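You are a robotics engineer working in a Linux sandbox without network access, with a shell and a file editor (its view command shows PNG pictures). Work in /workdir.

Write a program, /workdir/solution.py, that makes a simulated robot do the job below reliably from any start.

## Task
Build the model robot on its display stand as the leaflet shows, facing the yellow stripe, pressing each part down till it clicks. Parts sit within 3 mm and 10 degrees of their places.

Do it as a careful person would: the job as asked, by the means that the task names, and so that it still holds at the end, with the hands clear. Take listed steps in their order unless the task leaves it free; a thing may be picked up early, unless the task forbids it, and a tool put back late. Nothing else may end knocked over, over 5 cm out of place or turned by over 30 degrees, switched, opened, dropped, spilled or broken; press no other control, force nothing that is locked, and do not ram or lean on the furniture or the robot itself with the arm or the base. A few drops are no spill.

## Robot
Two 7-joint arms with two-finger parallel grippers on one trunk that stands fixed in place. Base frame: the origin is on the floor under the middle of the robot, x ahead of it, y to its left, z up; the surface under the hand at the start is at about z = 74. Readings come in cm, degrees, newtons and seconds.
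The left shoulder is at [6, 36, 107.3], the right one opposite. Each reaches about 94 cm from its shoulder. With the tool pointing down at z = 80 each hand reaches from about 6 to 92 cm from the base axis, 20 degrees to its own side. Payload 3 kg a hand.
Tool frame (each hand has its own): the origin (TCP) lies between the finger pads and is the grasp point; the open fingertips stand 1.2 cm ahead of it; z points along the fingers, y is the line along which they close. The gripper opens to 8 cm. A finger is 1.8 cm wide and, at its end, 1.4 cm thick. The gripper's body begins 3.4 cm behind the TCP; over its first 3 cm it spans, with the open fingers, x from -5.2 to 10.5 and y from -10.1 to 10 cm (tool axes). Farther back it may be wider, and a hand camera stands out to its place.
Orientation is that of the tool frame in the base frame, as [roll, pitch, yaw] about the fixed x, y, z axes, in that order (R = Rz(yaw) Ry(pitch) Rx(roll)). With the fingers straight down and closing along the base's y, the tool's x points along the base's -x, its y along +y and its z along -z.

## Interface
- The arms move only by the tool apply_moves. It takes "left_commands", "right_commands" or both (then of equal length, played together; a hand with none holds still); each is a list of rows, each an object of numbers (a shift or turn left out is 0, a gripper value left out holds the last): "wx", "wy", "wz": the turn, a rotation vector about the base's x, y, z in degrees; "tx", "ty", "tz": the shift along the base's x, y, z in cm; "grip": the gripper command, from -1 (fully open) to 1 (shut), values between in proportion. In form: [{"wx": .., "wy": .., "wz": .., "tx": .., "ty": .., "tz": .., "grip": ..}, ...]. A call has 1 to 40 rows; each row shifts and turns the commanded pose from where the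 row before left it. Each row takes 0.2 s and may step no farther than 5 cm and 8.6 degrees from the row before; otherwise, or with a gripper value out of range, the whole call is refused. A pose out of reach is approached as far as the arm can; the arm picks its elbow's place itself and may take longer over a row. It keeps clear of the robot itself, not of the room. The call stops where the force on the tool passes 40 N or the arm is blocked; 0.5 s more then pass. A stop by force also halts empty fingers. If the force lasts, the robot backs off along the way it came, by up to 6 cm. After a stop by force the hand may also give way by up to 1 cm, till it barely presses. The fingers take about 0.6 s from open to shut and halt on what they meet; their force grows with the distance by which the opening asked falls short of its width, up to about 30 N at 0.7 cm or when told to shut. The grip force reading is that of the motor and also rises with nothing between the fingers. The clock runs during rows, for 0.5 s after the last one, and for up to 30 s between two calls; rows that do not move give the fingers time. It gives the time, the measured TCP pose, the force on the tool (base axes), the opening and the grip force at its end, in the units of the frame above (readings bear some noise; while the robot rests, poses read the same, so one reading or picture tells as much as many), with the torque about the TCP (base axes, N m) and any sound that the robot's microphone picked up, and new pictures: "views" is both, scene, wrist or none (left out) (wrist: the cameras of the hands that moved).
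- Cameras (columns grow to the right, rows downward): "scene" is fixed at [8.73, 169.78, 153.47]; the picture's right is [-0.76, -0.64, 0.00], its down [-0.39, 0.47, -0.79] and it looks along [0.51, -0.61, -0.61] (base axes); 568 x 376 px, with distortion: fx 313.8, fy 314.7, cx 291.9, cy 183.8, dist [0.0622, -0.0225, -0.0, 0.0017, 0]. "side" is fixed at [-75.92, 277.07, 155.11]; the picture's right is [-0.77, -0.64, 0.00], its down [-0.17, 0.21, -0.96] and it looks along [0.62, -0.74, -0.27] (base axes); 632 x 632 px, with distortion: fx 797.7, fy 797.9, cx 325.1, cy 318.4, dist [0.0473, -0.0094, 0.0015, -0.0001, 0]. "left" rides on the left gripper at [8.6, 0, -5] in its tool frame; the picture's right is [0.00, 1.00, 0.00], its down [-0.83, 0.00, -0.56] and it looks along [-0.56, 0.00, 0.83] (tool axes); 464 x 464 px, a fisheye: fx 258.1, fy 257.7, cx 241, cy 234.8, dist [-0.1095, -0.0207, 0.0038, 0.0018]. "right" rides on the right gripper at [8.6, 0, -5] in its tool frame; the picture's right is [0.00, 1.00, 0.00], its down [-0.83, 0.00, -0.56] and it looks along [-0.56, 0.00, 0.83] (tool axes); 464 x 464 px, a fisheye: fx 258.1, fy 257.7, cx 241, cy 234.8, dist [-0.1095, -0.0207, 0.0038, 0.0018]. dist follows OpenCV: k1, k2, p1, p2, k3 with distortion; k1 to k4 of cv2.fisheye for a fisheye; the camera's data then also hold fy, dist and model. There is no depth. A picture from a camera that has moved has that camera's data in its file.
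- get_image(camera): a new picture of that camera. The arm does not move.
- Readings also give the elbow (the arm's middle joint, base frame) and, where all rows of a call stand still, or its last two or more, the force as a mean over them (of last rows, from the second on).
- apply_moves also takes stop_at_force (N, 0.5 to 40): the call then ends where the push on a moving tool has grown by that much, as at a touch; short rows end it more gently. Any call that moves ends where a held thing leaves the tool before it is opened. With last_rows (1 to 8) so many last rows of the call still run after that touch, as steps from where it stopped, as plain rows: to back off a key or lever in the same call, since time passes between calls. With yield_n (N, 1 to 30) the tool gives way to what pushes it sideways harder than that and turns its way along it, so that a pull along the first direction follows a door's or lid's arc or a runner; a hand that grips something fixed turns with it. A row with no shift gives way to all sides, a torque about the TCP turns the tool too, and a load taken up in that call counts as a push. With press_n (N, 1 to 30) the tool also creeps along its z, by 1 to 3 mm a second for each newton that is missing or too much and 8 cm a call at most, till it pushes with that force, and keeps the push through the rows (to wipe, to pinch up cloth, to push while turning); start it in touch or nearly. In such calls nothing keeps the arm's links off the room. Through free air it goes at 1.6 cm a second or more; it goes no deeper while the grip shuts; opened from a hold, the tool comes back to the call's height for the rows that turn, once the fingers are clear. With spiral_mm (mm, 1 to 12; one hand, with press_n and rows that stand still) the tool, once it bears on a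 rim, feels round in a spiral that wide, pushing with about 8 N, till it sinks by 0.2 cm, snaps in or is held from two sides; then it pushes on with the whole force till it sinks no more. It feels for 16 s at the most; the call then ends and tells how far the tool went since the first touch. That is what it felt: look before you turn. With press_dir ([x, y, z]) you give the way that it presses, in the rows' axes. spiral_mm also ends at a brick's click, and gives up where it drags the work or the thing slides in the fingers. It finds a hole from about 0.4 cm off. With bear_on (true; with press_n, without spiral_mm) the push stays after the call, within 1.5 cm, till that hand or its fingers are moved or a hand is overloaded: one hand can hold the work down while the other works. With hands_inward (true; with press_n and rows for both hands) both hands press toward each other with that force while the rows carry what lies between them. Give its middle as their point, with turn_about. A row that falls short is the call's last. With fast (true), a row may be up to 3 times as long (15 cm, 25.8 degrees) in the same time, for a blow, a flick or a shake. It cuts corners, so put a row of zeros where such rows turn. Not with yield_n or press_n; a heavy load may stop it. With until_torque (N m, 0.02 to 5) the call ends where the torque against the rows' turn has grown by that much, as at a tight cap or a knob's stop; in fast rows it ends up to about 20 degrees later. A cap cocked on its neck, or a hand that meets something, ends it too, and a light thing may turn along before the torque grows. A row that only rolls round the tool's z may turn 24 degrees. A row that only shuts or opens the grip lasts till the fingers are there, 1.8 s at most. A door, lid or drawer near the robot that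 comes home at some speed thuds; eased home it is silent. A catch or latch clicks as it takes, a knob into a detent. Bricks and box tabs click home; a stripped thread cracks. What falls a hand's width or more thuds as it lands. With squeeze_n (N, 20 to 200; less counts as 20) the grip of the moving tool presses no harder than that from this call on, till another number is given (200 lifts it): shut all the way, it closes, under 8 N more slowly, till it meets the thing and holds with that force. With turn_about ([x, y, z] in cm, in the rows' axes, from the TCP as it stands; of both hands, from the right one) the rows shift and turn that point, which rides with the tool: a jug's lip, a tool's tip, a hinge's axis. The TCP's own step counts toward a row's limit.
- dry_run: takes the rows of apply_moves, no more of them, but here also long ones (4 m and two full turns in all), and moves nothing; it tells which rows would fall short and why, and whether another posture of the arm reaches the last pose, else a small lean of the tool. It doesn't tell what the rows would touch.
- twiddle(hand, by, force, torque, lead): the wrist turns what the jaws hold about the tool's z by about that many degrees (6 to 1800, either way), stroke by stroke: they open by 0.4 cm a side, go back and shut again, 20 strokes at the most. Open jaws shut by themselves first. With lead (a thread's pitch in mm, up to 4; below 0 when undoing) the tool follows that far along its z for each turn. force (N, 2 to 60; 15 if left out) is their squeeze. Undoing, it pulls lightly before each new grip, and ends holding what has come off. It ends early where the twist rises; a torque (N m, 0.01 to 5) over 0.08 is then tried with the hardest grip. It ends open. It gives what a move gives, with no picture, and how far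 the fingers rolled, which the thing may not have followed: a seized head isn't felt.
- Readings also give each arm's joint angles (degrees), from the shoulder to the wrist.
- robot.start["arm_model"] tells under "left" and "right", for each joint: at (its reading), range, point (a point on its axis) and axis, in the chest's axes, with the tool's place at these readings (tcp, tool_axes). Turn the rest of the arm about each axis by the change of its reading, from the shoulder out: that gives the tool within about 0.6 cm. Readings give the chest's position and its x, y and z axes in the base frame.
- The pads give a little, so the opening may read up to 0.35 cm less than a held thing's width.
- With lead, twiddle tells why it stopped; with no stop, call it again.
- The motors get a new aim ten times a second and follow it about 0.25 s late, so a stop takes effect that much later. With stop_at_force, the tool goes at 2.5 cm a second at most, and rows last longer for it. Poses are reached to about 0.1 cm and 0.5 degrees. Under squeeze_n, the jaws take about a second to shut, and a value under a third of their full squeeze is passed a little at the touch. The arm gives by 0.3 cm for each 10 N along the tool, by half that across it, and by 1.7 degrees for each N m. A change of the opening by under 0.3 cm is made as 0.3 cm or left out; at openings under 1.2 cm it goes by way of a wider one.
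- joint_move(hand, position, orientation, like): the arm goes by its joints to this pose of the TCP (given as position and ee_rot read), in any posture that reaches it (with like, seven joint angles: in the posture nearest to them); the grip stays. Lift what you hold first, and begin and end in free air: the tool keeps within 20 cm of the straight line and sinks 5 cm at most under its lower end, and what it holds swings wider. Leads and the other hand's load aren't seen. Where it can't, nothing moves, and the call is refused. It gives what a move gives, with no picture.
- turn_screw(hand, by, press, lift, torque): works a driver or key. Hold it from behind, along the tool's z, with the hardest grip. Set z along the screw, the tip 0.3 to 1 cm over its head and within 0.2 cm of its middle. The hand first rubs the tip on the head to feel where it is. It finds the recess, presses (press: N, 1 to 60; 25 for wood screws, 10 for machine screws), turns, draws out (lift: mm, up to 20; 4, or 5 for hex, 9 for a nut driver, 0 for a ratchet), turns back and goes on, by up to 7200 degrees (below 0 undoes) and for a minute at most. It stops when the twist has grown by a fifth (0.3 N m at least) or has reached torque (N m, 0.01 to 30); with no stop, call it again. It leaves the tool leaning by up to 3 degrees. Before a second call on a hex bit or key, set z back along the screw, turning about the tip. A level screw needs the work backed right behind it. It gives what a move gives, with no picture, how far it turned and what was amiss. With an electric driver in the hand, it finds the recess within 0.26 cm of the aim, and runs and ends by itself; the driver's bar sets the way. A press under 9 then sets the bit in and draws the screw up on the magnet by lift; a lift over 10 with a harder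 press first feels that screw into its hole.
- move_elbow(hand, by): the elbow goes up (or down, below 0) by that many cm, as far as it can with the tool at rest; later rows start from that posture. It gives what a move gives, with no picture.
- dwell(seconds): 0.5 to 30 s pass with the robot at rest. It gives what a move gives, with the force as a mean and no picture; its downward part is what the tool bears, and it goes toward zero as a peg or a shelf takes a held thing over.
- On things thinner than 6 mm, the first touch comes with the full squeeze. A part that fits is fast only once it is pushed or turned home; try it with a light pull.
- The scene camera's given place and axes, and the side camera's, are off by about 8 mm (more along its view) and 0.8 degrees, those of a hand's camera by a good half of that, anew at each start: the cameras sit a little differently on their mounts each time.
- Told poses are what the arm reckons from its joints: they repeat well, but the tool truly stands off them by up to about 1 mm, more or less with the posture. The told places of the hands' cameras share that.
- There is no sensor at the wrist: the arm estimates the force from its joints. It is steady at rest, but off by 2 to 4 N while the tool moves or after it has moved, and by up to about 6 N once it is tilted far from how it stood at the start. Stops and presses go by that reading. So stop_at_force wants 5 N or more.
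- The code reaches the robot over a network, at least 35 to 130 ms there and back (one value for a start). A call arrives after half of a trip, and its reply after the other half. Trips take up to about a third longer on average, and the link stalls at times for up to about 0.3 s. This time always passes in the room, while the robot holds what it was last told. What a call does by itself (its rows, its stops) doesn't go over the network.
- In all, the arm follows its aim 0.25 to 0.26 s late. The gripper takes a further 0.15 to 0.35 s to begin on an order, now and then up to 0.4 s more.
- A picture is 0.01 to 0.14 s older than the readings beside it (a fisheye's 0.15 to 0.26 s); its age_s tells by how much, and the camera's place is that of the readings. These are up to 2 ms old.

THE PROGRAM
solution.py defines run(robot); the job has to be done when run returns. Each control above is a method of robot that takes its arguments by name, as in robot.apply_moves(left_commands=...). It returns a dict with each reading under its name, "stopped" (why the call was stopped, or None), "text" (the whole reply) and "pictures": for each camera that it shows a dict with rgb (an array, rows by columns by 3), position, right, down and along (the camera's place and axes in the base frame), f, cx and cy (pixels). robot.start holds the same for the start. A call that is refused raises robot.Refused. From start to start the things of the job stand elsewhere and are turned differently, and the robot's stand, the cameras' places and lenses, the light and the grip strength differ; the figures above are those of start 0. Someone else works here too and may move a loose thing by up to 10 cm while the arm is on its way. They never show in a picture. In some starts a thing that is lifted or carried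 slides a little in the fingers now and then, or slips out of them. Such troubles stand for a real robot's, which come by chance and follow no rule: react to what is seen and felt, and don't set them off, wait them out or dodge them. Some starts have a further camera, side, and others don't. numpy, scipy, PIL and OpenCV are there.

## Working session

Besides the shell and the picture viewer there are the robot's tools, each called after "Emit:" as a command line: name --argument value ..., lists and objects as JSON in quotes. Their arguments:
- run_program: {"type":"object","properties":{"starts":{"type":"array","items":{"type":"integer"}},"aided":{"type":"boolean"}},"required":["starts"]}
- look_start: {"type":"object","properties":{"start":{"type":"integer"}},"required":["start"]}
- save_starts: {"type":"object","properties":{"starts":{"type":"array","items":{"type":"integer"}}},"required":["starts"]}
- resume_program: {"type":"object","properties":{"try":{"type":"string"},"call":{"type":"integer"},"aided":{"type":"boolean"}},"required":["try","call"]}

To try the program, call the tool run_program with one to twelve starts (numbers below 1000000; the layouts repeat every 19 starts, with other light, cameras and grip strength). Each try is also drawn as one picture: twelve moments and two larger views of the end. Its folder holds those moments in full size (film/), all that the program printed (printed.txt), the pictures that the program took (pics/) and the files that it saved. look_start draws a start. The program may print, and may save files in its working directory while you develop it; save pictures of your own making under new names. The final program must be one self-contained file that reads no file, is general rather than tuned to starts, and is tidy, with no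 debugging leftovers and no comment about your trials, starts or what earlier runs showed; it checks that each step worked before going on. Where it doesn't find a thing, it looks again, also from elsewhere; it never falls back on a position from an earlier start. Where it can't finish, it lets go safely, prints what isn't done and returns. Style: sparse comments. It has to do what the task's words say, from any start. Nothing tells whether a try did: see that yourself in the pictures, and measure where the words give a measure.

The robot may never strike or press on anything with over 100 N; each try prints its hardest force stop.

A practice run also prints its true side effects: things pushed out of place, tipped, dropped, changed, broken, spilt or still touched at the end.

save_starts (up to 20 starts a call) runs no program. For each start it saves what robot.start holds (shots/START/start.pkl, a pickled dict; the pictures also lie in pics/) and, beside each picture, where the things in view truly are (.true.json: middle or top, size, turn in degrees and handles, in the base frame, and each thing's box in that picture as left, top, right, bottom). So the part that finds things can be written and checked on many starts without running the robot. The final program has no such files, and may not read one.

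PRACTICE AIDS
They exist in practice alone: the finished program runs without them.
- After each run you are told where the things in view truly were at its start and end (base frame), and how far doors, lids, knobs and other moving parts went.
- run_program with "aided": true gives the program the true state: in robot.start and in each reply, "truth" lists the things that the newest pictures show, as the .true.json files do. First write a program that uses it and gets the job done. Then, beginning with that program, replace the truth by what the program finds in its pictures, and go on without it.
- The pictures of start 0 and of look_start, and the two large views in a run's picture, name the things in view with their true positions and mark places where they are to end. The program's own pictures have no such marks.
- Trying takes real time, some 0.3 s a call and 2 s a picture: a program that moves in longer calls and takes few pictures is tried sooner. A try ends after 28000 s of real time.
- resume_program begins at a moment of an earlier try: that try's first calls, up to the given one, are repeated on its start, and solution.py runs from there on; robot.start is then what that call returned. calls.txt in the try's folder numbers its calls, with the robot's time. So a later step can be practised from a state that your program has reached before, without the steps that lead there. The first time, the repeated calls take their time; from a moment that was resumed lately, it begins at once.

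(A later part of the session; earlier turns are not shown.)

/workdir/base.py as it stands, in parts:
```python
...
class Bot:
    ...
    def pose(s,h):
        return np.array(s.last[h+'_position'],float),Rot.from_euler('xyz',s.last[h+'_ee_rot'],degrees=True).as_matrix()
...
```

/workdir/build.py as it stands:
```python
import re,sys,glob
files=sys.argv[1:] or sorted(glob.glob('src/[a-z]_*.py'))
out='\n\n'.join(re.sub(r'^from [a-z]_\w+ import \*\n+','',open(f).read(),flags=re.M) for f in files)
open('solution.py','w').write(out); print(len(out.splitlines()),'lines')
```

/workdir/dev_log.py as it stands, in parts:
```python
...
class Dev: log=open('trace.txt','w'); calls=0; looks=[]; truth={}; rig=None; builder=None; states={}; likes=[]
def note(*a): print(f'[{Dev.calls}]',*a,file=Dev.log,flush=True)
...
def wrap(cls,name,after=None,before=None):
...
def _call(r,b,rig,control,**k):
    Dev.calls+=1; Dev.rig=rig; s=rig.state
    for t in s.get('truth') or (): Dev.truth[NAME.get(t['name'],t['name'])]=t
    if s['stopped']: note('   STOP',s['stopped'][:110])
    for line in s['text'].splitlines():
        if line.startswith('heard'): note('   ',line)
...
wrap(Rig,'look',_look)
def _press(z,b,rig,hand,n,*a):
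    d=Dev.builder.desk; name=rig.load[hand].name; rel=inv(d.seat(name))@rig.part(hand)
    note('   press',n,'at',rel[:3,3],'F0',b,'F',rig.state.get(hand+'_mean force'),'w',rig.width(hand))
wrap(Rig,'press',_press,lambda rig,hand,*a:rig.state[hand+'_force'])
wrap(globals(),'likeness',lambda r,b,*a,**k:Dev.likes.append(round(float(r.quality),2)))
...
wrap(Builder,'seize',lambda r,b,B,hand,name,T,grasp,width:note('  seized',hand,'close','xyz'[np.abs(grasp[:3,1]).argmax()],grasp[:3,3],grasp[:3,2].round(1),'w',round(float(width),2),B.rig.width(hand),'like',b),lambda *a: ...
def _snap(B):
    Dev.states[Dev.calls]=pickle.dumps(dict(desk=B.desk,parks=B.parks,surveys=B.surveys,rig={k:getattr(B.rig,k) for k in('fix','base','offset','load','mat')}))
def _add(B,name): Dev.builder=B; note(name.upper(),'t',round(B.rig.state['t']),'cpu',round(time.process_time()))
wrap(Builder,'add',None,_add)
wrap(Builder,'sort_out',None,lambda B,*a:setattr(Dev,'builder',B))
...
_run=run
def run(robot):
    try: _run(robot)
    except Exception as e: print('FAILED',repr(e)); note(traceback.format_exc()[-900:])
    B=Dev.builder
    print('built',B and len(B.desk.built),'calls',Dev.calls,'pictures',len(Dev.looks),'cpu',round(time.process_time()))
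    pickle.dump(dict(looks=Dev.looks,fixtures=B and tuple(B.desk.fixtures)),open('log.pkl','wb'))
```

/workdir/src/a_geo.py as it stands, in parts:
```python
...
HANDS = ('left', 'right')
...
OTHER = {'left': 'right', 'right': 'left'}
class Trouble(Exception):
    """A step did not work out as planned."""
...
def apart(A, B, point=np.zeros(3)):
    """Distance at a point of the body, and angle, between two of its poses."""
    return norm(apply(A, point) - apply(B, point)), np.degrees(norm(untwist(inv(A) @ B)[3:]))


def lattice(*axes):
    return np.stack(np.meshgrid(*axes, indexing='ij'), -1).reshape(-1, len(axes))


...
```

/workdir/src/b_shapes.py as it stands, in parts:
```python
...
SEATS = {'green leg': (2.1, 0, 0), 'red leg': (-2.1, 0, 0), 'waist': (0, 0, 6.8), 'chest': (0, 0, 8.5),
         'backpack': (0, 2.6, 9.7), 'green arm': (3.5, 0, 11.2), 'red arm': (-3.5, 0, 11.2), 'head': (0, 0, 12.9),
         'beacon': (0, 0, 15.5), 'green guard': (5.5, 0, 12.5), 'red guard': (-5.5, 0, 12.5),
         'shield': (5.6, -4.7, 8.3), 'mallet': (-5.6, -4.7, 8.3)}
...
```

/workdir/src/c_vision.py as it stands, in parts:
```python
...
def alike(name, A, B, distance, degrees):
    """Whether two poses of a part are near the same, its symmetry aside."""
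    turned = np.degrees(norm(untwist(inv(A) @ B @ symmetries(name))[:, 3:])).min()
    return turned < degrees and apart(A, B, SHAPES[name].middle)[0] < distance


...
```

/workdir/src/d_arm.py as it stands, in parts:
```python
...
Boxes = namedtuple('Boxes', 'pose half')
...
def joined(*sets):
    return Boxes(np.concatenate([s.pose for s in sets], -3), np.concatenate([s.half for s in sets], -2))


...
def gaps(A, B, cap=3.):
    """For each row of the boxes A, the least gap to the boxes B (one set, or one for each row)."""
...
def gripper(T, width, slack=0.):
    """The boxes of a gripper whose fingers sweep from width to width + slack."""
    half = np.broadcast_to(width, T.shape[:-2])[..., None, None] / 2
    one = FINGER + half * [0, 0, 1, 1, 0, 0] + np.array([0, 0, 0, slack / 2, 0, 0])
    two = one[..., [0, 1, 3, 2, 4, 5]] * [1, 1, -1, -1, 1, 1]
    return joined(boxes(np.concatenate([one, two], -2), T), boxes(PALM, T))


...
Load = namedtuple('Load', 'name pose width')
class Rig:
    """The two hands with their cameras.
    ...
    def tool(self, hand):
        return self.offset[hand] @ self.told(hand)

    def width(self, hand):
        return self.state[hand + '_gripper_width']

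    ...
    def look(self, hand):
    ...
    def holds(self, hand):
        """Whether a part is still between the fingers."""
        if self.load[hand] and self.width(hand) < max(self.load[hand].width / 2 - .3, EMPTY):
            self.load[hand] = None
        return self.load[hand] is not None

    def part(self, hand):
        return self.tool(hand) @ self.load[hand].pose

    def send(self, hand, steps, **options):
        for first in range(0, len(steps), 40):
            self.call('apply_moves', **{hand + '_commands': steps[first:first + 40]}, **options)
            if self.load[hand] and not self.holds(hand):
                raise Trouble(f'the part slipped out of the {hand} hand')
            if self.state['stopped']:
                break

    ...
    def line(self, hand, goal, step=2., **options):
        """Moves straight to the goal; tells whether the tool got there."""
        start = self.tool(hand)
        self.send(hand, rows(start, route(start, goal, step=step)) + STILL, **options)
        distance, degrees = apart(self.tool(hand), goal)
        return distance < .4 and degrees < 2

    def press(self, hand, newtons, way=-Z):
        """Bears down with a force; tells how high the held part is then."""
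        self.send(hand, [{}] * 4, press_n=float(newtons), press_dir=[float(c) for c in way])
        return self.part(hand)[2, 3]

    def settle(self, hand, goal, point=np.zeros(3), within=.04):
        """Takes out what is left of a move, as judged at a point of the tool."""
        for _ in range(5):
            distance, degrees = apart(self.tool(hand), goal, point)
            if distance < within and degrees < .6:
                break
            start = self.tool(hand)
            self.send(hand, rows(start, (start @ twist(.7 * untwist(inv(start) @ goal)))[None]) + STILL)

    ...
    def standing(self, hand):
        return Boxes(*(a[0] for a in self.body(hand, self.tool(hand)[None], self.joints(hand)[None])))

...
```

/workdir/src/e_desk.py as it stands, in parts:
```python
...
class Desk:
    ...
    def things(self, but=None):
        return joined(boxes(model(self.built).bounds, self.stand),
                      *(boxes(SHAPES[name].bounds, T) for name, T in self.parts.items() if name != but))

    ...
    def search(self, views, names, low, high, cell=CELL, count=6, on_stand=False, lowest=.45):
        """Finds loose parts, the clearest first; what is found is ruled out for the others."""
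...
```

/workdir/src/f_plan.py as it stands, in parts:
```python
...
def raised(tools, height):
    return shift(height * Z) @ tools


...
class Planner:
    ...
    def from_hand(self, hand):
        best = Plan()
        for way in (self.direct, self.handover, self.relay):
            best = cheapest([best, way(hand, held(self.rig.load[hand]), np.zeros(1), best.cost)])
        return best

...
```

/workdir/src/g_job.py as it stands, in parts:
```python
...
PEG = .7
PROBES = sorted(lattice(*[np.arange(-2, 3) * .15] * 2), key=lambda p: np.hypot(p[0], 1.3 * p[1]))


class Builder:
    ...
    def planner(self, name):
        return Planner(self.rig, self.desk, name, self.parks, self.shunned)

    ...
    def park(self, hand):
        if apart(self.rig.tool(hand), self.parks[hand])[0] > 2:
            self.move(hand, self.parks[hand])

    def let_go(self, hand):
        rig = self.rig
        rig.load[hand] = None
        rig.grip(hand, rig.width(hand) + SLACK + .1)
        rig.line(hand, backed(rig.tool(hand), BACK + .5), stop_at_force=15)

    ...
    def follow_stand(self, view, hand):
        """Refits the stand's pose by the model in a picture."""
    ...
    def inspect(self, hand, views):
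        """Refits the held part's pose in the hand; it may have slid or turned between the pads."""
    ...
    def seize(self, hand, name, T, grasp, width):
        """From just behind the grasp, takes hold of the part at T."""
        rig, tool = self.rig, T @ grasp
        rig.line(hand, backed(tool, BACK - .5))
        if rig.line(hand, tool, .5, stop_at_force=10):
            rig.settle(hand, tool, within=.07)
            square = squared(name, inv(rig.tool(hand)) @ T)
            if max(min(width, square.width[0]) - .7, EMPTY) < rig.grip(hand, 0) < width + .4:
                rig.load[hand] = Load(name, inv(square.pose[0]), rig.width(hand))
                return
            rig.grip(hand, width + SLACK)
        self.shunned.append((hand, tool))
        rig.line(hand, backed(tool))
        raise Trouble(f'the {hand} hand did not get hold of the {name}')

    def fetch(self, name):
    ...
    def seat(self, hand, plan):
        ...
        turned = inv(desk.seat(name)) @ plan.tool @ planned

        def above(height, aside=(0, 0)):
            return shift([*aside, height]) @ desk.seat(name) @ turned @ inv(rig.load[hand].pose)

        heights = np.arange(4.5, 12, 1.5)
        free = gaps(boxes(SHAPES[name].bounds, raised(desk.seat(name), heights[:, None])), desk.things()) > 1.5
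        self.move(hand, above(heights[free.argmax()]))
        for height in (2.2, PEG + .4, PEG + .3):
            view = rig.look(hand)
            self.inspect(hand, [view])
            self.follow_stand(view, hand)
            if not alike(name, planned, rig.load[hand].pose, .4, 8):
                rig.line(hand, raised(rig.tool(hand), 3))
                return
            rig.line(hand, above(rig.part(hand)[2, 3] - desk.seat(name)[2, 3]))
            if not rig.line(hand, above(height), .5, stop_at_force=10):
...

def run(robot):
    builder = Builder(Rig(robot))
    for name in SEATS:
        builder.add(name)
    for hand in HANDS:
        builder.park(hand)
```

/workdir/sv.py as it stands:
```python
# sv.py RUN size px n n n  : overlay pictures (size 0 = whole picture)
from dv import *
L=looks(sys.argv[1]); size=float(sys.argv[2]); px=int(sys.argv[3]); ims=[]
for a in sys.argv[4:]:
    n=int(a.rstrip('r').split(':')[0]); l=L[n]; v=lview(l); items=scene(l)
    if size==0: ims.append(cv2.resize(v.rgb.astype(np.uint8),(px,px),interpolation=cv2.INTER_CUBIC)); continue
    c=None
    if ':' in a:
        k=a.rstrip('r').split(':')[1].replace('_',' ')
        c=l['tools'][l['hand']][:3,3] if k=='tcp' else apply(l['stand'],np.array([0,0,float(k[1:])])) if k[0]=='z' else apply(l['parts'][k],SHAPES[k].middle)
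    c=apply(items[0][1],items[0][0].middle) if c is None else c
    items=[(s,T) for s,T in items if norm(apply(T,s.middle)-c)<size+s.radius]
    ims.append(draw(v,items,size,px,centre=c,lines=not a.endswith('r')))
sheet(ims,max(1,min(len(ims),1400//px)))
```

```bash
cd /workdir; python3 - <<'EOF'
s=open('src/d_arm.py').read()
s=s.replace('''    def press(self, hand, newtons, way=-Z):
        """Bears down with a force; tells how high the held part is then."""
        self.send(hand, [{}] * 4, press_n=float(newtons), press_dir=[float(c) for c in way])
''','''    def press(self, hand, newtons, way=-Z, **options):
        """Bears down with a force; tells how high the held part is then."""
        self.send(hand, [{}] * 8, press_n=float(newtons), press_dir=[float(c) for c in way], **options)
''')
s=s.replace('''point=np.zeros(3), within=.04):
        """Takes out what is left of a move, as judged at a point of the tool."""
        for _ in range(5):''','''point=np.zeros(3), within=.07):
        """Takes out what is left of a move, as judged at a point of the tool."""
        for _ in range(3):''')
open('src/d_arm.py','w').write(s)
s=open('src/g_job.py').read()
s=s.replace("rig.settle(hand, tool, within=.07)","rig.settle(hand, tool)")
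s=s.replace("PROBES = sorted(lattice(*[np.arange(-2, 3) * .15] * 2), key=lambda p: np.hypot(p[0], 1.3 * p[1]))\n","")
a=s.index("        for height in (2.2, PEG"); b=s.index("def run(robot)")
s=s[:a]+'''        for height in (PEG + .8, PEG + .25):
            view = rig.look(hand)
            self.inspect(hand, [view])
            self.follow_stand(view, hand)
            if not alike(name, planned, rig.load[hand].pose, .4, 8):
                rig.line(hand, raised(rig.tool(hand), 3))
                return
            gap = rig.part(hand)[2, 3] - desk.seat(name)[2, 3]
            if apart(rig.tool(hand), above(gap))[0] > .15:
                rig.line(hand, above(gap))
            if not rig.line(hand, above(height), .5, stop_at_force=10):
                raise Trouble(f'the {name} meets something on its way down')
        rig.settle(hand, above(PEG + .25), rig.load[hand].pose[:3, 3])
        self.push_home(hand)
        desk.built += (name,)
        self.let_go(hand)

    def push_home(self, hand):
        rig, name = self.rig, self.rig.load[hand].name
        level, rig.heard = self.desk.seat(name)[2, 3], ''
        if rig.press(hand, 8) > level + .5 and rig.press(hand, 8, spiral_mm=4) > level + .45:
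            raise Trouble(f'the {name} does not find its peg')
        for newtons in (18, 25, 30, 30):
            if 'snap' not in rig.heard:
                rig.press(hand, newtons)
        if 'snap' not in rig.heard:
            raise Trouble(f'the {name} does not click')

    def recover(self, name, trouble):
        """Gets the hands clear after a step that failed."""
        rig = self.rig
        for hand in HANDS:
            if not rig.holds(hand):
                if gaps(gripper(rig.tool(hand)[None], rig.width(hand)), joined(self.desk.things(), rig.standing(OTHER[hand])))[0] < 1.5:
                    self.let_go(hand)
        for hand in HANDS:
            if rig.holds(hand):
                rig.line(hand, raised(rig.tool(hand), 2.5))

    def add(self, name):
        """Gets one part from where it lies to its seat."""
        rig, self.shunned, troubles = self.rig, [], 0
        for _ in range(24):
            try:
                hand = next((hand for hand in HANDS if rig.holds(hand)), None)
                if hand is None:
                    self.fetch(name)
                    continue
                self.park(OTHER[hand])
                plan = self.planner(name).from_hand(hand)
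                if not plan.step:
                    raise Trouble(f'no way on with the {name}')
                {'seat': self.seat, 'pass': self.hand_over, 'lay': self.lay}[plan.step](hand, plan)
            except Lost:
                raise
            except Trouble as trouble:
                troubles += 1
                if troubles == 3:
                    raise
                self.recover(name, trouble)
            if name in self.desk.built:
                return
        raise Trouble(f'the {name} could not be fitted')


def run(robot):
    builder = Builder(Rig(robot))
    for name in SEATS:
        builder.add(name)
    for hand in HANDS:
        builder.park(hand)
'''
open('src/g_job.py','w').write(s)
s=open('dev_log.py').read()
s=s.replace("Dev.calls+=1; Dev.rig=rig;","Dev.rig=rig;")
s=s.replace("def _press(z,b,rig,hand,n,*a):","def _press(z,b,rig,hand,n,*a,**k):").replace("note('   press',n,","note('   press',n,*k,").replace("lambda rig,hand,*a:rig.state[hand+'_force']","lambda rig,hand,*a,**k:rig.state[hand+'_force']")
s=s.replace("'F0',b,'F',rig.state.get(hand+'_mean force'),'w',rig.width(hand))","'F0',b[2],'F',rig.state.get(hand+'_force'))")
a=s.index("def _snap(B):"); b=s.index("def _add(")
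s=s[:a]+'''def _snap(B,*a):
    r=B.rig
    Dev.states[Dev.calls]=pickle.dumps(dict(desk={**vars(B.desk),'fixtures':tuple(B.desk.fixtures)},builder={k:v for k,v in vars(B).items() if k not in('rig','desk')},chain={h:vars(r.chain[h]) for h in HANDS},
        load={h:r.load[h] and tuple(r.load[h]) for h in HANDS},rig={k:v for k,v in vars(r).items() if k not in('robot','state','chain','load')},state={k:v for k,v in r.state.items() if k not in('pictures','truth')}))
for m in('fetch','seat','hand_over','lay'): wrap(Builder,m,None,_snap)
def resumed(robot,blob):
    S=pickle.loads(blob); new=lambda c,d:(o:=c.__new__(c),vars(o).update(d))[0]
    rig=new(Rig,S['rig']); rig.robot=robot; rig.state={**S['state'],**robot.start}; rig.chain={h:new(Chain,S['chain'][h]) for h in HANDS}; rig.load={h:L and Load(*L) for h,L in S['load'].items()}
    B=new(Builder,S['builder']); B.rig=rig; B.desk=new(Desk,S['desk']); B.desk.fixtures=Boxes(*B.desk.fixtures); return B
class Counted:
    def __init__(s,robot): s.robot=robot
    def __getattr__(s,k):
        f=getattr(s.robot,k)
        if k in('start','Refused'): return f
        def g(*a,**kw): Dev.calls+=1; return f(*a,**kw)
        return g
'''+s[b:]
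s=s.replace("    try: _run(robot)\n","""    try:
        if 'RESUME' in globals():
            Dev.calls=RESUME[0]; B=Dev.builder=resumed(Counted(robot),RESUME[1])
            for name in [n for n in SEATS if n not in B.desk.built][:RESUME[2]]: B.add(name)
        else: _run(Counted(robot))
""").replace("dict(looks=Dev.looks,","dict(looks=Dev.looks,states=Dev.states,")
s=s.replace("def run(robot):\n    try:","def run(robot):\n    Dev.t0=time.time()\n    try:").replace("'cpu',round(time.process_time()))\n    pickle","'cpu',round(time.process_time()),'min',round((time.time()-Dev.t0)/60))\n    pickle")
open('dev_log.py','w').write(s)
EOF
cat > mk.py <<'EOF'
# mk.py            : dev build;   mk.py RUN CALL [parts] : dev build that resumes (prints the call to resume at)
import sys,glob,pickle,os
files=sorted(glob.glob('src/[a-z]_*.py'))+['dev_log.py']
if len(sys.argv)>1:
    S=pickle.load(open(glob.glob(f'runs/{sys.argv[1]}*')[0]+'/log.pkl','rb'))['states']; call=max(c for c in S if c<=int(sys.argv[2]))
    open('/tmp/resume.py','w').write(f'RESUME=({call},{S[call]!r},{sys.argv[3] if len(sys.argv)>3 else 13})\n'); files.append('/tmp/resume.py'); print('resume at',call)
os.system('python3 build.py '+' '.join(files))
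EOF
python3 mk.py
```

```text
1880 lines
```

Emit:
run_program --starts '[19,20,22,26]' --aided true

```text
start 19: the program ran to its end; ended at 344 s after 182 calls; force stops 0; side effects: rb chest is still touched; picture: runs/015_start19/film.png
truly, at the start (base frame, cm): red trimmed leg middle [65.3, 12.2, 76.4], turned 19.0 degrees; green trimmed leg middle [62.1, -36.5, 76.3], turned -95.0 degrees; robot waist middle [63.6, 20.7, 76.0], turned -170.0 degrees; robot chest middle [66.9, 31.1, 77.3], turned 91.0 degrees; robot backpack middle [71.8, 40.7, 75.8], turned -78.0 degrees; red trimmed arm middle [51.7, 1.8, 76.7], turned 107.0 degrees; red shoulder guard middle [50.6, 34.2, 75.4], turned -64.0 degrees; green trimmed arm middle [74.8, -33.4, 75.9], turned -7.0 degrees; green shoulder guard middle [71.9, -14.4, 75.6], turned -109.0 degrees; robot head middle [50.4, -24.4, 76.1], turned -23.0 degrees; yellow beacon middle [74.9, -25.0, 75.5], turned -22.0 degrees; robot shield middle [64.0, -30.0, 75.9], turned 102.0 degrees; robot mallet middle [57.4, -37.7, 75.6], turned 41.0 degrees; blue craft board middle [63.5, 0.0, 76.2], turned -90.0 degrees; display stand middle [67.0, 0.0, 75.8], turned -90.0 degrees; calculator clear button middle [79.1, 19.1, 75.6], slid to -0.0 (shut 0.0, open 0.2)
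truly, at the end (base frame, cm): red trimmed leg middle [66.5, 2.3, 80.0], turned -90.0 degrees; green trimmed leg middle [66.5, -2.3, 80.0], turned -91.0 degrees; robot waist middle [67.0, 0.0, 84.2], turned -90.0 degrees; robot chest middle [56.5, 18.6, 80.4], turned 0.0 degrees; robot backpack middle [71.8, 40.7, 75.8], turned -78.0 degrees; red trimmed arm middle [51.7, 1.8, 76.7], turned 107.0 degrees; red shoulder guard middle [50.6, 34.2, 75.3], turned -64.0 degrees; green trimmed arm middle [74.8, -33.4, 75.9], turned -7.0 degrees; green shoulder guard middle [71.9, -14.4, 75.6], turned -109.0 degrees; robot head middle [50.4, -24.4, 76.1], turned -23.0 degrees; yellow beacon middle [74.9, -25.0, 75.6], turned -22.0 degrees; robot shield middle [64.0, -30.0, 75.9], turned 102.0 degrees; robot mallet middle [57.4, -37.7, 75.6], turned 41.0 degrees; blue craft board middle [63.5, 0.0, 76.2], turned -90.0 degrees; display stand middle [67.1, 0.0, 75.8], turned -90.0 degrees; calculator one button middle [81.6, 19.1, 75.6], slid to -0.0 (shut 0.0, open 0.2)
truly, parts that move: calculator clear button slides from 0 (shut) to 2 (open) mm: -0 at the start, -0 to -0 on the way, -0 at the end; spares drawer slides from 0 (shut) to 95 (open) mm: 0 at the start, 0 to 0 on the way, 0 at the end; washers drawer slides from 0 (shut) to 95 (open) mm: 0 at the start, 0 to 0 on the way, 0 at the end; cells drawer slides from 0 (shut) to 95 (open) mm: -0 at the start, -0 to -0 on the way, -0 at the end; calculator plus button slides from 0 (shut) to 2 (open) mm: -0 at the start, -0 to -0 on the way, -0 at the end; calculator zero button slides from 0 (shut) to 2 (open) mm: -0 at the start, -0 to -0 on the way, -0 at the end; calculator equals button slides from 0 (shut) to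 2 (open) mm: -0 at the start, -0 to -0 on the way, -0 at the end; wind-up radio crank turns from 0 (shut) to 360 (open) degrees: -0 at the start, -0 to -0 on the way, -0 at the end
FAILED Unsure('the chest does not sit in the left hand as expected')
built 3 calls 182 pictures 44 cpu 54 min 9

start 20: the program ran to its end; ended at 509 s after 270 calls; force stops 0; side effects: rb pack is still touched; picture: runs/015_start20/film.png
truly, at the start (base frame, cm): red trimmed leg middle [46.2, 24.5, 76.4], turned -105.0 degrees; green trimmed leg middle [52.6, -3.0, 76.3], turned -10.0 degrees; robot waist middle [66.4, 22.3, 76.0], turned -96.0 degrees; robot chest middle [55.3, 18.5, 77.3], turned -156.0 degrees; robot backpack middle [51.2, 44.0, 75.8], turned 23.0 degrees; red trimmed arm middle [48.1, 9.5, 76.7], turned 98.0 degrees; red shoulder guard middle [57.0, 36.3, 75.6], turned 27.0 degrees; green trimmed arm middle [56.8, -11.3, 76.2], turned 171.0 degrees; green shoulder guard middle [46.1, -17.1, 75.5], turned 105.0 degrees; robot head middle [67.9, -30.2, 76.4], turned 97.0 degrees; yellow beacon middle [69.4, -20.6, 75.5], turned 56.0 degrees; robot shield middle [46.4, -25.7, 75.9], turned 128.0 degrees; robot mallet middle [49.1, -35.1, 75.6], turned -140.0 degrees; calculator clear button middle [74.1, 24.0, 75.6], slid to -0.0 (shut 0.0, open 0.2); calculator zero button middle [74.1, 21.3, 75.6], slid to -0.0 (shut 0.0, open 0.2); calculator equals button middle [74.1, 18.6, 75.6], slid to -0.0 (shut 0.0, open 0.2)
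truly, at the end (base frame, cm): red trimmed leg middle [61.5, 7.3, 80.0], turned -90.0 degrees; green trimmed leg middle [61.5, 2.7, 80.0], turned -90.0 degrees; robot waist middle [62.0, 5.0, 84.2], turned -90.0 degrees; robot chest middle [62.9, 5.0, 87.3], turned -90.0 degrees; robot backpack middle [64.6, 5.0, 91.4], turned -90.0 degrees; red trimmed arm middle [48.1, 9.5, 76.7], turned 98.0 degrees; red shoulder guard middle [57.0, 36.3, 75.6], turned 27.0 degrees; green trimmed arm middle [56.8, -11.3, 76.2], turned 171.0 degrees; green shoulder guard middle [46.1, -17.1, 75.5], turned 105.0 degrees; robot head middle [67.9, -30.2, 76.4], turned 97.0 degrees; yellow beacon middle [69.4, -20.6, 75.6], turned 56.0 degrees; robot shield middle [46.5, -25.7, 75.9], turned 128.0 degrees; robot mallet middle [49.1, -35.1, 75.6], turned -140.0 degrees; display stand middle [62.1, 5.0, 75.8], turned -90.0 degrees; blue craft board middle [58.5, 5.0, 76.2], turned -90.0 degrees; calculator plus button middle [74.1, 15.9, 75.6], slid to -0.0 (shut 0.0, open 0.2)
truly, parts that move: calculator clear button slides from 0 (shut) to 2 (open) mm: -0 at the start, -0 to -0 on the way, -0 at the end; calculator zero button slides from 0 (shut) to 2 (open) mm: -0 at the start, -0 to -0 on the way, -0 at the end; calculator equals button slides from 0 (shut) to 2 (open) mm: -0 at the start, -0 to -0 on the way, -0 at the end; calculator plus button slides from 0 (shut) to 2 (open) mm: -0 at the start, -0 to -0 on the way, -0 at the end; wind-up radio crank turns from 0 (shut) to 360 (open) degrees: -0 at the start, -0 to -0 on the way, -0 at the end; spares drawer slides from 0 (shut) to 95 (open) mm: 0 at the start, 0 to 0 on the way, 0 at the end; washers drawer slides from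 0 (shut) to 95 (open) mm: 0 at the start, 0 to 0 on the way, 0 at the end; right pencil drawer slides from 0 (shut) to 300 (open) mm: 0 at the start, 0 to 0 on the way, 0 at the end
FAILED Trouble('the backpack meets something on its way down')
built 4 calls 270 pictures 64 cpu 82 min 12

start 22: the program ran to its end; ended at 1023 s after 539 calls; force stops 0; side effects: rb shield is still touched; picture: runs/015_start22/film.png
truly, at the start (base frame, cm): red trimmed leg middle [58.0, -2.7, 76.4], turned -139.0 degrees; green trimmed leg middle [78.1, -36.2, 76.3], turned -129.0 degrees; robot waist middle [65.1, 7.8, 76.0], turned 161.0 degrees; robot chest middle [74.7, 15.1, 77.3], turned -86.0 degrees; robot backpack middle [58.4, 32.0, 75.8], turned -154.0 degrees; red trimmed arm middle [78.3, 4.3, 76.7], turned 47.0 degrees; red shoulder guard middle [61.7, 20.1, 75.6], turned 17.0 degrees; green trimmed arm middle [62.7, -32.5, 76.2], turned -108.0 degrees; green shoulder guard middle [69.5, -28.7, 75.6], turned 174.0 degrees; robot head middle [67.7, -52.8, 76.4], turned 109.0 degrees; yellow beacon middle [67.4, -46.3, 75.5], turned -12.0 degrees; robot shield middle [67.8, -38.7, 75.9], turned -145.0 degrees; robot mallet middle [69.6, -21.5, 75.6], turned 89.0 degrees; blue craft board middle [68.5, -10.0, 76.2], turned -90.0 degrees; display stand middle [72.0, -10.0, 75.8], turned -90.0 degrees; calculator clear button middle [84.1, 9.1, 75.6], slid to -0.0 (shut 0.0, open 0.2)
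truly, at the end (base frame, cm): red trimmed leg middle [71.7, -7.7, 80.0], turned -89.0 degrees; green trimmed leg middle [71.7, -12.3, 80.0], turned -90.0 degrees; robot waist middle [72.2, -10.0, 84.3], turned -90.0 degrees; robot chest middle [73.0, -10.0, 87.4], turned -90.0 degrees; robot backpack middle [75.1, -10.0, 88.5], turned -92.0 degrees; red trimmed arm middle [70.1, -5.3, 86.3], turned -90.0 degrees; red shoulder guard middle [72.3, -4.7, 89.7], turned -89.0 degrees; green trimmed arm middle [70.1, -14.7, 86.3], turned -90.0 degrees; green shoulder guard middle [72.3, -15.3, 89.7], turned -92.0 degrees; robot head middle [72.3, -10.0, 90.8], turned -90.0 degrees; yellow beacon middle [72.3, -10.0, 92.8], turned -112.0 degrees; robot shield middle [64.1, -36.1, 93.6], turned 90.0 degrees; robot mallet middle [69.7, -21.4, 75.6], turned 89.0 degrees; robot leaflet middle [92.9, -33.0, 87.3], turned -90.0 degrees; blue craft board middle [68.6, -10.0, 76.2], turned -90.0 degrees; display stand middle [72.3, -10.0, 75.8], turned -90.0 degrees
truly, parts that move: calculator clear button slides from 0 (shut) to 2 (open) mm: -0 at the start, -0 to -0 on the way, -0 at the end; spares drawer slides from 0 (shut) to 95 (open) mm: 0 at the start, 0 to 0 on the way, 0 at the end; washers drawer slides from 0 (shut) to 95 (open) mm: 0 at the start, 0 to 0 on the way, 0 at the end; calculator plus button slides from 0 (shut) to 2 (open) mm: -0 at the start, -0 to -0 on the way, -0 at the end; calculator zero button slides from 0 (shut) to 2 (open) mm: -0 at the start, -0 to -0 on the way, -0 at the end; calculator equals button slides from 0 (shut) to 2 (open) mm: -0 at the start, -0 to -0 on the way, -0 at the end; wind-up radio crank turns from 0 (shut) to 360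 (open) degrees: -0 at the start, -0 to -0 on the way, -0 at the end; wind-up radio mode switch slides from 0 (shut) to 16 (open) mm: 0 at the start, 0 to 0 on the way, 0 at the end
FAILED NoWay('the right hand finds no free way')
built 11 calls 539 pictures 119 cpu 127 min 27

start 26: the program ran to its end; ended at 1334 s after 680 calls; force stops 0; side effects: rb shield is still touched; rb guard b is still touched; picture: runs/015_start26/film.png
truly, at the start (base frame, cm): red trimmed leg middle [40.5, -1.4, 75.8], turned 169.0 degrees; green trimmed leg middle [54.8, -22.6, 76.3], turned 23.0 degrees; robot waist middle [61.6, 22.4, 76.0], turned 99.0 degrees; robot chest middle [43.5, 34.5, 77.3], turned 87.0 degrees; robot backpack middle [66.4, 36.1, 75.8], turned 40.0 degrees; red trimmed arm middle [43.3, 8.2, 76.7], turned -139.0 degrees; red shoulder guard middle [52.7, 31.6, 75.6], turned -13.0 degrees; green trimmed arm middle [41.9, -10.7, 75.9], turned 170.0 degrees; green shoulder guard middle [50.8, -13.8, 75.6], turned -79.0 degrees; robot head middle [44.2, -39.8, 76.4], turned 56.0 degrees; yellow beacon middle [43.6, -26.5, 75.5], turned -1.0 degrees; robot shield middle [56.1, -37.3, 75.9], turned 6.0 degrees; robot mallet middle [64.0, -25.0, 75.6], turned -93.0 degrees; display stand middle [57.0, 0.0, 75.8], turned -90.0 degrees; blue craft board middle [53.5, 0.0, 76.2], turned -90.0 degrees; robot leaflet middle [77.9, -23.0, 87.3], turned -90.0 degrees
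truly, at the end (base frame, cm): red trimmed leg middle [56.9, 2.7, 80.0], turned -88.0 degrees; green trimmed leg middle [57.1, -1.9, 80.0], turned -88.0 degrees; robot waist middle [56.9, 0.1, 85.0], turned -81.0 degrees; robot chest middle [56.8, -0.6, 88.1], turned -82.0 degrees; robot backpack middle [58.5, -0.7, 89.7], turned -80.0 degrees; red trimmed arm middle [53.7, 4.0, 87.0], turned -82.0 degrees; red shoulder guard middle [54.7, 4.0, 91.0], turned -81.0 degrees; green trimmed arm middle [55.1, -5.1, 85.2], turned -81.0 degrees; green shoulder guard middle [56.3, -6.3, 88.9], turned -81.0 degrees; robot head middle [55.1, -1.4, 91.1], turned -80.0 degrees; yellow beacon middle [54.6, -1.9, 92.9], turned -32.0 degrees; robot shield middle [52.9, -5.9, 83.4], turned -88.0 degrees; robot mallet middle [64.1, -25.0, 75.6], turned -93.0 degrees; blue craft board middle [53.6, 0.0, 76.2], turned -90.0 degrees; display stand middle [57.6, 0.4, 75.8], turned -88.0 degrees; right pencil drawer middle [59.2, -8.8, 65.2], slid to 0.0 (shut 0.0, open 30.0)
truly, parts that move: spares drawer slides from 0 (shut) to 95 (open) mm: 0 at the start, 0 to 0 on the way, 0 at the end; washers drawer slides from 0 (shut) to 95 (open) mm: 0 at the start, 0 to 0 on the way, 0 at the end; calculator plus button slides from 0 (shut) to 2 (open) mm: -0 at the start, -0 to -0 on the way, -0 at the end; calculator clear button slides from 0 (shut) to 2 (open) mm: -0 at the start, -0 to -0 on the way, -0 at the end; calculator zero button slides from 0 (shut) to 2 (open) mm: -0 at the start, -0 to -0 on the way, -0 at the end; calculator equals button slides from 0 (shut) to 2 (open) mm: -0 at the start, -0 to -0 on the way, -0 at the end; wind-up radio crank turns from 0 (shut) to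 360 (open) degrees: -0 at the start, -0 to -0 on the way, -0 at the end; wind-up radio mode switch slides from 0 (shut) to 16 (open) mm: 0 at the start, 0 to 0 on the way, 0 at the end
FAILED Trouble('the shield does not click')
built 11 calls 680 pictures 146 cpu 152 min 34
```

```bash
cd /workdir; cat > tr.sh <<'EOF'
#!/bin/bash
# tr.sh RUN [from-regex] : compact trace (quiet lines dropped)
f=$(ls -d runs/$1* | head -1)/trace.txt
sed -n "/${2:-.}/,\$p" $f | grep -v '^  File\|^    [a-z~^{}]\|^     \|Traceback\|^<run' | python3 -c "
import sys,re
for l in sys.stdin:
    l=re.sub(r'\s+',' ',l).replace('[ ','[').replace(' ]',']').replace('0.','.').replace('stopped in row','row').replace('; the commanded pose is now the measured one','')
    if '$3'=='' :
        m=re.search(r'inspect .* socket \[(.*?)\] rot \[(.*?)\] \[(.*?)\]',l)
        f=lambda s:[float(x+'0') if x.strip('-')=='.' else float(x) for x in s.replace(',',' ').split()]
        if m and max(map(abs,f(m[1])))<.12 and max(map(abs,f(m[2])))<2.5 and len(f(m[3]))==1: continue
        m=re.search(r'stand \[(.*?)\] \[(.*?)\] pin \[(.*?)\]',l)
        if m and max(map(abs,f(m[1])[:2]))<.1 and min(f(m[2]))>.7 and max(map(abs,f(m[3])))<.15: continue
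        if re.search(r'heard: snap|hand_over|it sank',l): continue
    print(l[:150])
"
EOF
chmod +x tr.sh; ./tr.sh 015_start19 CHEST; ./tr.sh 015_start20 BACKPACK
```

```text
[158] CHEST t 303 cpu 49 
[165] search [38, 39] chest missing [] best .92 off {'chest': .1} 1s 
[172] seized left close y [.12 -.2 3.33] [-.3 -. -1.] w 3.55 3.5 like [.96] 
[174] TROUBLE the chest does not sit in the left hand as expected [-.03, -.05, -.06, -.02, -.13, -.23, .01] 
[175] plan left lay 9.9 tilt 15 0s 
[175] lay 
[178] TROUBLE the chest does not sit in the left hand as expected [.05, .04, -.0, .04, -.02, -.24, .08] 
[179] plan left lay 9.9 tilt 15 1s 
[179] lay 
[182] TROUBLE the chest does not sit in the left hand as expected [.04, .03, -.04, .03, -.12, -.22, .05] 
[182] run 
 
[222] BACKPACK t 420 cpu 75 
[229] search [52, 53] backpack missing [] best .97 off {'backpack': .1} 2s 
[236] seized left close x [. 1.25 2.] [-. -1. .] w 3.74 3.7 like [.97] 
[238] plan left pass 7.7 tilt 30 0s 
[249] seized right close x [. .25 4.75] [. -. -1.] w 3.33 3.23 like [.74] 
[255] plan right seat 1.1 tilt 2 0s 
[259] stand [-.04 -.02 -.03] [.67] pin [.05 .04 .] 
[260] STOP row 9 (right hand): the force on the tool changed by as much as was asked; the commanded pose now l 
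[260] TROUBLE the backpack meets something on its way down [.67] 
[261] plan right seat 1.1 tilt 1 0s 
[264] inspect right [62] socket [-.14 -.02 -.03] rot [-.1 -2.6 .2] [.71] 
[264] stand [.03 .01 .05] [.65] pin [.03 -.03 -.01] 
[265] STOP row 9 (right hand): the force on the tool changed by as much as was asked; the commanded pose now l 
[265] TROUBLE the backpack meets something on its way down [.65] 
[266] plan right seat .9 tilt 2 0s 
[269] inspect right [63] socket [-.15 .03 -.02] rot [-.1 -3.2 -.1] [.79] 
[270] STOP row 8 (right hand): the force on the tool changed by as much as was asked; the commanded pose now l 
[270] TROUBLE the backpack meets something on its way down [.71] 
 
```

```bash
cd /workdir; ./tr.sh 015_start22 BACKPACK;  ./tr.sh 015_start26 BEACON
```

```text
[200] BACKPACK t 376 cpu 52 
[207] search [49, 50] backpack missing [] best .81 off {'backpack': .1} 1s 
[215] seized left close x [. 1.24 1.74] [. -1. .3] w 3.74 3.73 like [.92] 
[217] plan left pass 7.8 tilt 75 0s 
[229] seized right close x [. .25 4.75] [. -. -1.] w 3.33 3.23 like [.82] 
[233] inspect right [56, 57] socket [.17 .05 -.02] rot [-.2 1.9 -.2] [.89] 
[235] plan right seat 1.1 tilt 2 0s 
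[244] press 8 at [.02 .02 .55] F0 -.4 F [.6, .5, 6.8] 
[245] press 8 spiral_mm at [-.08 .27 .4] F0 6.8 F [1.9, -1.7, -3.1] 
[246] press 18 at [-.07 .45 .08] F0 -3.1 F [-1.5, -4.2, 17.5] 
[248] GREEN ARM t 470 cpu 58 
[255] search [60, 61] green arm missing [] best .91 off {'green arm': .0} 1s 
[262] seized right close y [.78 . 1.86] [-.5 . -.9] w 1.96 1.95 like [.99] 
[264] plan right seat 6.5 tilt 30 0s 
[271] press 8 at [-.02 .02 .14] F0 -3.1 F [-2.6, -1.5, 7.3] 
[272] press 18 at [-.02 .04 .1] F0 7.3 F [-6.4, -2.2, 18.5] 
[273] press 25 at [.05 .06 .01] F0 18.5 F [-7.5, -3.5, 26.3] 
[275] RED ARM t 515 cpu 62 
[284] search [66, 67] red arm missing [] best .89 off {'red arm': .1} 1s 
[292] seized left close z [.72 -.19 .65] [-1. .3 .] w 1.3 1.25 like [.83] 
[294] plan left lay 18.5 tilt 14 5s 
[294] lay 
[307] search [71, 72] red arm missing [] best .95 off {'red arm': .1} 0s 
[315] seized left close z [-.75 -2.25 -3.66] [-1. . .] w 1.82 1.72 like [.91] 
[317] plan left pass 8.7 tilt 60 0s 
[328] seized right close y [-.45 . 1.69] [.3 . -1.] w 1.96 1.95 like [.9] 
[334] plan right seat 1.8 tilt 15 0s 
[339] inspect right [81] socket [-. .01 .01] rot [-.1 -.2 .2] [.7, .73, .13, .25, .6, -.25, -.07] 
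[341] press 8 at [.03 .06 .14] F0 -2.1 F [-2.9, -1.2, 7.3] 
[342] press 18 at [.01 .09 .13] F0 7.3 F [-7.1, -3.6, 16.5] 
[343] press 25 at [-.35 .07 -.14] F0 16.5 F [-5.2, -.9, 24.5] 
[345] HEAD t 651 cpu 87 
[352] search [82, 83] head missing [] best .96 off {'head': .1} 2s 
[361] seized right close x [. -. 2.] [-. -. -1.] w 3.18 3.0 like [1.07] 
[363] plan right seat .4 tilt 1 0s 
[366] stand [.02 . -.07] [.59] pin [-.02 -.02 .05] 
[368] stand [. . -.03] [.62] pin [.01 . .04] 
[370] press 8 at [.02 .03 .6] F0 -.7 F [.7, .4, 6.3] 
[371] press 8 spiral_mm at [-.21 .39 .39] F0 6.3 F [-2.0, -.8, -1.8] 
[373] BEACON t 716 cpu 91 
[380] search [88, 89] beacon missing [] best .99 off {'beacon': .1} 1s 
[388] seized right close x [.27 1.01 1.18] [-.2 -.8 -.5] w 1.6 1.42 like [.55] 
[390] inspect right [91] socket [-.03 -.03 -.04] rot [-. .1 -.] [.49, .01, .5, .48, -.47, .02, .35] 
[390] plan right lay 14.0 tilt 42 0s 
[390] lay 
[403] search [93, 94] beacon missing [] best .85 off {'beacon': .1} 1s 
[410] seized right close x [-. . 1.75] [-. . -1.] w 1.56 1.42 like [.83] 
[412] plan right seat .6 tilt 1 0s 
[415] stand [-.11 .04 .04] [.7] pin [-.06 -.02 .03] 
[418] stand [-.02 -.01 -.06] [.69] pin [-.06 -.03 .02] 
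[422] press 8 at [-.03 .13 .9] F0 -1.3 F [-.2, .2, 8.5] 
[423] press 8 spiral_mm at [-.17 .26 .78] F0 8.5 F [-1.1, -.6, 5.6] 
[423] TROUBLE the beacon does not find its peg [.69] 
[424] plan right seat .6 tilt 1 0s 
[432] press 8 at [-.04 .12 .76] F0 -1.2 F [-2.9, -1.1, 8.2] 
[433] press 8 spiral_mm at [.02 .05 .76] F0 8.2 F [.2, 1.6, 6.3] 
[433] TROUBLE the beacon does not find its peg [.75] 
[434] plan right seat .6 tilt 1 0s 
[441] press 8 at [.04 .1 .12] F0 -1.9 F [-1.9, -2.5, 9.2] 
[443] GREEN GUARD t 858 cpu 102 
[450] search [103, 104] green guard missing [] best 1.17 off {'green guard': .1} 1s 
[459] seized right close y [. . 2.] [-. . -1.] w 2.94 2.94 like [1.1] 
[461] plan right seat .4 tilt 1 0s 
[467] stand [.02 . -.15] [.65] pin [-.04 -.04 .01] 
[469] press 8 at [.18 .07 .13] F0 -2.3 F [-2.6, -4.7, 6.4] 
[470] press 18 at [.24 .1 -.02] F0 6.4 F [-6.1, -7.5, 16.7] 
[472] RED GUARD t 909 cpu 106 
[481] search [109, 110] red guard missing [] best 1.22 off {'red guard': .1} 1s 
[488] seized left close y [. . 2.] [. . -1.] w 2.94 2.9 like [1.23] 
[490] plan left seat .4 tilt 2 0s 
[493] stand [.27 .01 .38] [.79] pin [-.05 -.04 .03] 
[498] press 8 at [-.04 .12 .22] F0 2.1 F [-.8, 2.0, 6.6] 
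[499] press 18 at [-.08 .17 .01] F0 6.6 F [-2.7, 7.4, 17.1] 
[501] SHIELD t 958 cpu 110 
[510] search [115, 116] shield missing [] best 1.03 off {'shield': .1} 2s 
[517] seized right close x [. .85 -.29] [. -1. -.3] w 1.54 1.52 like [1.2] 
[519] inspect right [118] socket [-.03 -.01 -.05] rot [-.2 7.5 -.3] [.98, .97, .97, .64, .7, .72, .36] 
[519] plan right pass 8.2 tilt 45 0s 
[519] no way right [7.5 18.04 81.8] 1s 
[519] no way right [68.38 14.37 86.04] 1s 
[521] no way right [7.5 18.04 81.8] 1s 
[523] no way right [7.5 18.04 81.8] 1s 
[525] no way right [68.38 14.37 86.04] 1s 
[526] plan right pass 8.2 tilt 45 0s 
[526] no way right [7.5 18.04 81.8] 1s 
[526] no way right [68.38 14.37 86.04] 1s 
[528] no way right [7.5 18.04 81.8] 1s 
[530] no way right [7.5 18.04 81.8] 1s 
[532] no way right [68.38 14.37 86.04] 1s 
[533] plan right pass 8.2 tilt 45 0s 
[533] no way right [7.5 18.04 81.8] 1s 
[533] no way right [68.38 14.37 86.04] 1s 
[535] no way right [7.5 18.04 81.8] 1s 
[537] no way right [7.5 18.04 81.8] 1s 
[539] no way right [68.38 14.37 86.04] 1s 
 
[362] BEACON t 715 cpu 81 
[369] search [83, 84] beacon missing [] best .99 off {'beacon': .1} 1s 
[376] seized right close x [.26 .97 .75] [-.3 -1. .] w 1.6 1.41 like [.85] 
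[378] plan right lay 36.6 tilt 4 1s 
[378] lay 
[391] search [88, 89] beacon missing [] best .95 off {'beacon': .1} 1s 
[402] seized left close x [. 1. .75] [. -1. .] w 1.6 1.41 like [.95] 
[404] inspect left [91] socket [.36 .01 -.55] rot [. 35.7 .2] [.63, .64, .61, .57, -.35, .74, .32] 
[404] plan left lay 47.1 tilt 54 4s 
[404] lay 
[407] inspect left [92] socket [.02 -. .02] rot [-. -.8 .] [.65, .5, .63, .53, .4, .56, .53] 
[408] STOP row 10 (left hand): the force on the tool changed by as much as was asked; the commanded pose now l 
[417] search [93, 94] beacon missing [] best .95 off {'beacon': .1} 1s 
[428] seized right close x [.28 1.04 .81] [-.3 -.9 -.3] w 1.6 1.41 like [.91] 
[430] plan right lay 37.6 tilt 18 1s 
[430] lay 
[445] search [98, 99] beacon missing [] best .94 off {'beacon': .1} 1s 
[454] seized right close x [.28 1.04 .81] [-.3 -.9 -.3] w 1.6 1.41 like [.84] 
[456] inspect right [101] socket [.01 .01 .] rot [. .4 -.] [.52, .53, .49, .52, -.18, .33, .4] 
[456] plan right lay 36.8 tilt 17 1s 
[456] lay 
[459] inspect right [102] socket [. -. -.01] rot [-. .6 -.] [.62, .63, .56, .61, -.24, .63, .5] 
[471] search [103, 104] beacon missing [] best 1.01 off {'beacon': .1} 1s 
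[480] seized right close x [.2 .73 2.01] [-.3 -.9 -.3] w 1.56 1.37 like [.91] 
[482] inspect right [106] socket [-.01 -. -.02] rot [-. -.8 -.] [.51, .47, .24, .17, -.4, -.3, .19] 
[482] plan right lay 13.9 tilt 58 0s 
[482] lay 
[495] search [108, 109] beacon missing [] best .96 off {'beacon': .1} 1s 
[504] seized left close x [-. . 1.75] [-. -. -1.] w 1.56 1.44 like [1.02] 
[506] plan left seat .7 tilt 1 0s 
[506] no way left [57.33 .34 97.96] 1s 
[506] no way left [57.42 .33 103.96] 1s 
[508] no way left [57.33 .34 97.96] 1s 
[513] stand [-.03 .06 -.53] [.69] pin [-.06 -.01 -.03] 
[515] stand [.01 -. .06] [.68] pin [-.04 -.01 -.02] 
[517] press 8 at [.04 -.01 .19] F0 2.5 F [-2.0, 3.2, 6.4] 
[518] press 18 at [.08 .04 .04] F0 6.4 F [-2.2, 4.4, 19.4] 
[520] GREEN GUARD t 1043 cpu 121 
[529] search [114, 115] green guard missing [] best 1.14 off {'green guard': .1} 1s 
[537] seized right close y [-. -. 1.75] [. -. -1.] w 2.94 2.96 like [1.21] 
[539] plan right seat .6 tilt 2 0s 
[542] stand [-.14 .01 .26] [.8] pin [-.02 -.03 .01] 
[547] press 8 at [-.03 -.02 .22] F0 .5 F [-.1, .1, 6.9] 
[548] press 18 at [-.06 .06 .18] F0 6.9 F [-2.2, -3.2, 18.6] 
[549] press 25 at [.18 .08 -.05] F0 18.6 F [-4.2, -7.5, 25.1] 
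[551] RED GUARD t 1099 cpu 125 
[560] search [120, 121] red guard missing [] best 1.26 off {'red guard': .1} 1s 
[567] seized left close y [. . 2.] [-. -. -1.] w 2.94 2.96 like [1.21] 
[569] plan left seat .4 tilt 1 0s 
[572] stand [.21 .05 -.18] [.8] pin [-.06 -.02 .] 
[577] press 8 at [-.03 .03 .19] F0 .5 F [-1.2, 4.9, 7.2] 
[578] press 18 at [-.11 .09 .06] F0 7.2 F [-2.7, 7.9, 17.4] 
[579] press 25 at [-.09 .11 -.01] F0 17.4 F [-2.9, 1.7, 24.7] 
[581] SHIELD t 1148 cpu 129 
[590] search [126, 127] shield missing [] best 1.2 off {'shield': .1} 2s 
[597] seized right close z [-. .5 .69] [-. -1. .] w 1.38 1.33 like [1.11] 
[599] plan right lay 19.1 tilt 2 5s 
[599] lay 
[612] search [131, 132] shield missing [] best 1.18 off {'shield': .1} 2s 
[619] seized right close x [-. .5 .5] [. -1. .] w 1.54 1.55 like [1.21] 
[621] plan right pass 9.4 tilt 45 0s 
[621] no way right [5.43 27.99 85.8] 1s 
[631] inspect right [136, 137] socket [-. -. -.03] rot [1. -3.1 .4] [.83] 
[634] seized left close y [-. -1.3 3.25] [. . -1.] w .4 .41 like [.83] 
[640] plan left seat 2.7 tilt 1 0s 
[647] stand [-.03 -.03 .35] [.64] pin [-.02 .05 .01] 
[650] press 8 at [-.02 .04 -.3] F0 .4 F [-4.1, 1.8, 1.1] 
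[651] press 18 at [.17 .03 -.79] F0 1.1 F [-6.6, .7, 16.6] 
[652] press 25 at [.4 .12 -.91] F0 16.6 F [-5.4, -1.7, 23.9] 
[653] press 30 at [.52 .22 -1.] F0 23.9 F [-5.5, -4.2, 29.5] 
[654] press 30 at [.53 .24 -1.02] F0 29.5 F [-5.7, -4.1, 29.4] 
[654] TROUBLE the shield does not click [.64] 
[655] plan left seat 2.8 tilt 1 0s 
[660] stand [-.01 -.04 .35] [.68] pin [-.04 .04 -.02] 
[664] press 8 at [.02 -.11 -.05] F0 1.5 F [-4.0, .7, 4.7] 
[665] press 18 at [.36 -.15 -.98] F0 4.7 F [-6.7, -2.0, 16.6] 
[666] press 25 at [.43 -.11 -1.11] F0 16.6 F [-7.8, -2.4, 24.2] 
[667] press 30 at [.5 -.02 -1.18] F0 24.2 F [-9.4, -1.3, 29.0] 
[668] press 30 at [.51 -. -1.21] F0 29.0 F [-7.9, -2.2, 3.6] 
[668] TROUBLE the shield does not click [.68] 
[669] plan left seat 2.8 tilt 1 0s 
[674] stand [-.01 -.03 .36] [.67] pin [-.06 .03 -.02] 
[676] press 8 at [.04 -.09 .1] F0 1.4 F [-6.4, 1.7, 5.3] 
[677] press 18 at [.19 -.01 -.84] F0 5.3 F [-7.5, .7, 16.2] 
[678] press 25 at [.37 .04 -.95] F0 16.2 F [-7.0, -2.1, 23.8] 
[679] press 30 at [.55 .13 -1.09] F0 23.8 F [-5.7, -5.1, 29.0] 
[680] press 30 at [.56 .16 -1.1] F0 29.0 F [-5.7, -5.0, 29.0] 
[680] TROUBLE the shield does not click [.67] 
 
```

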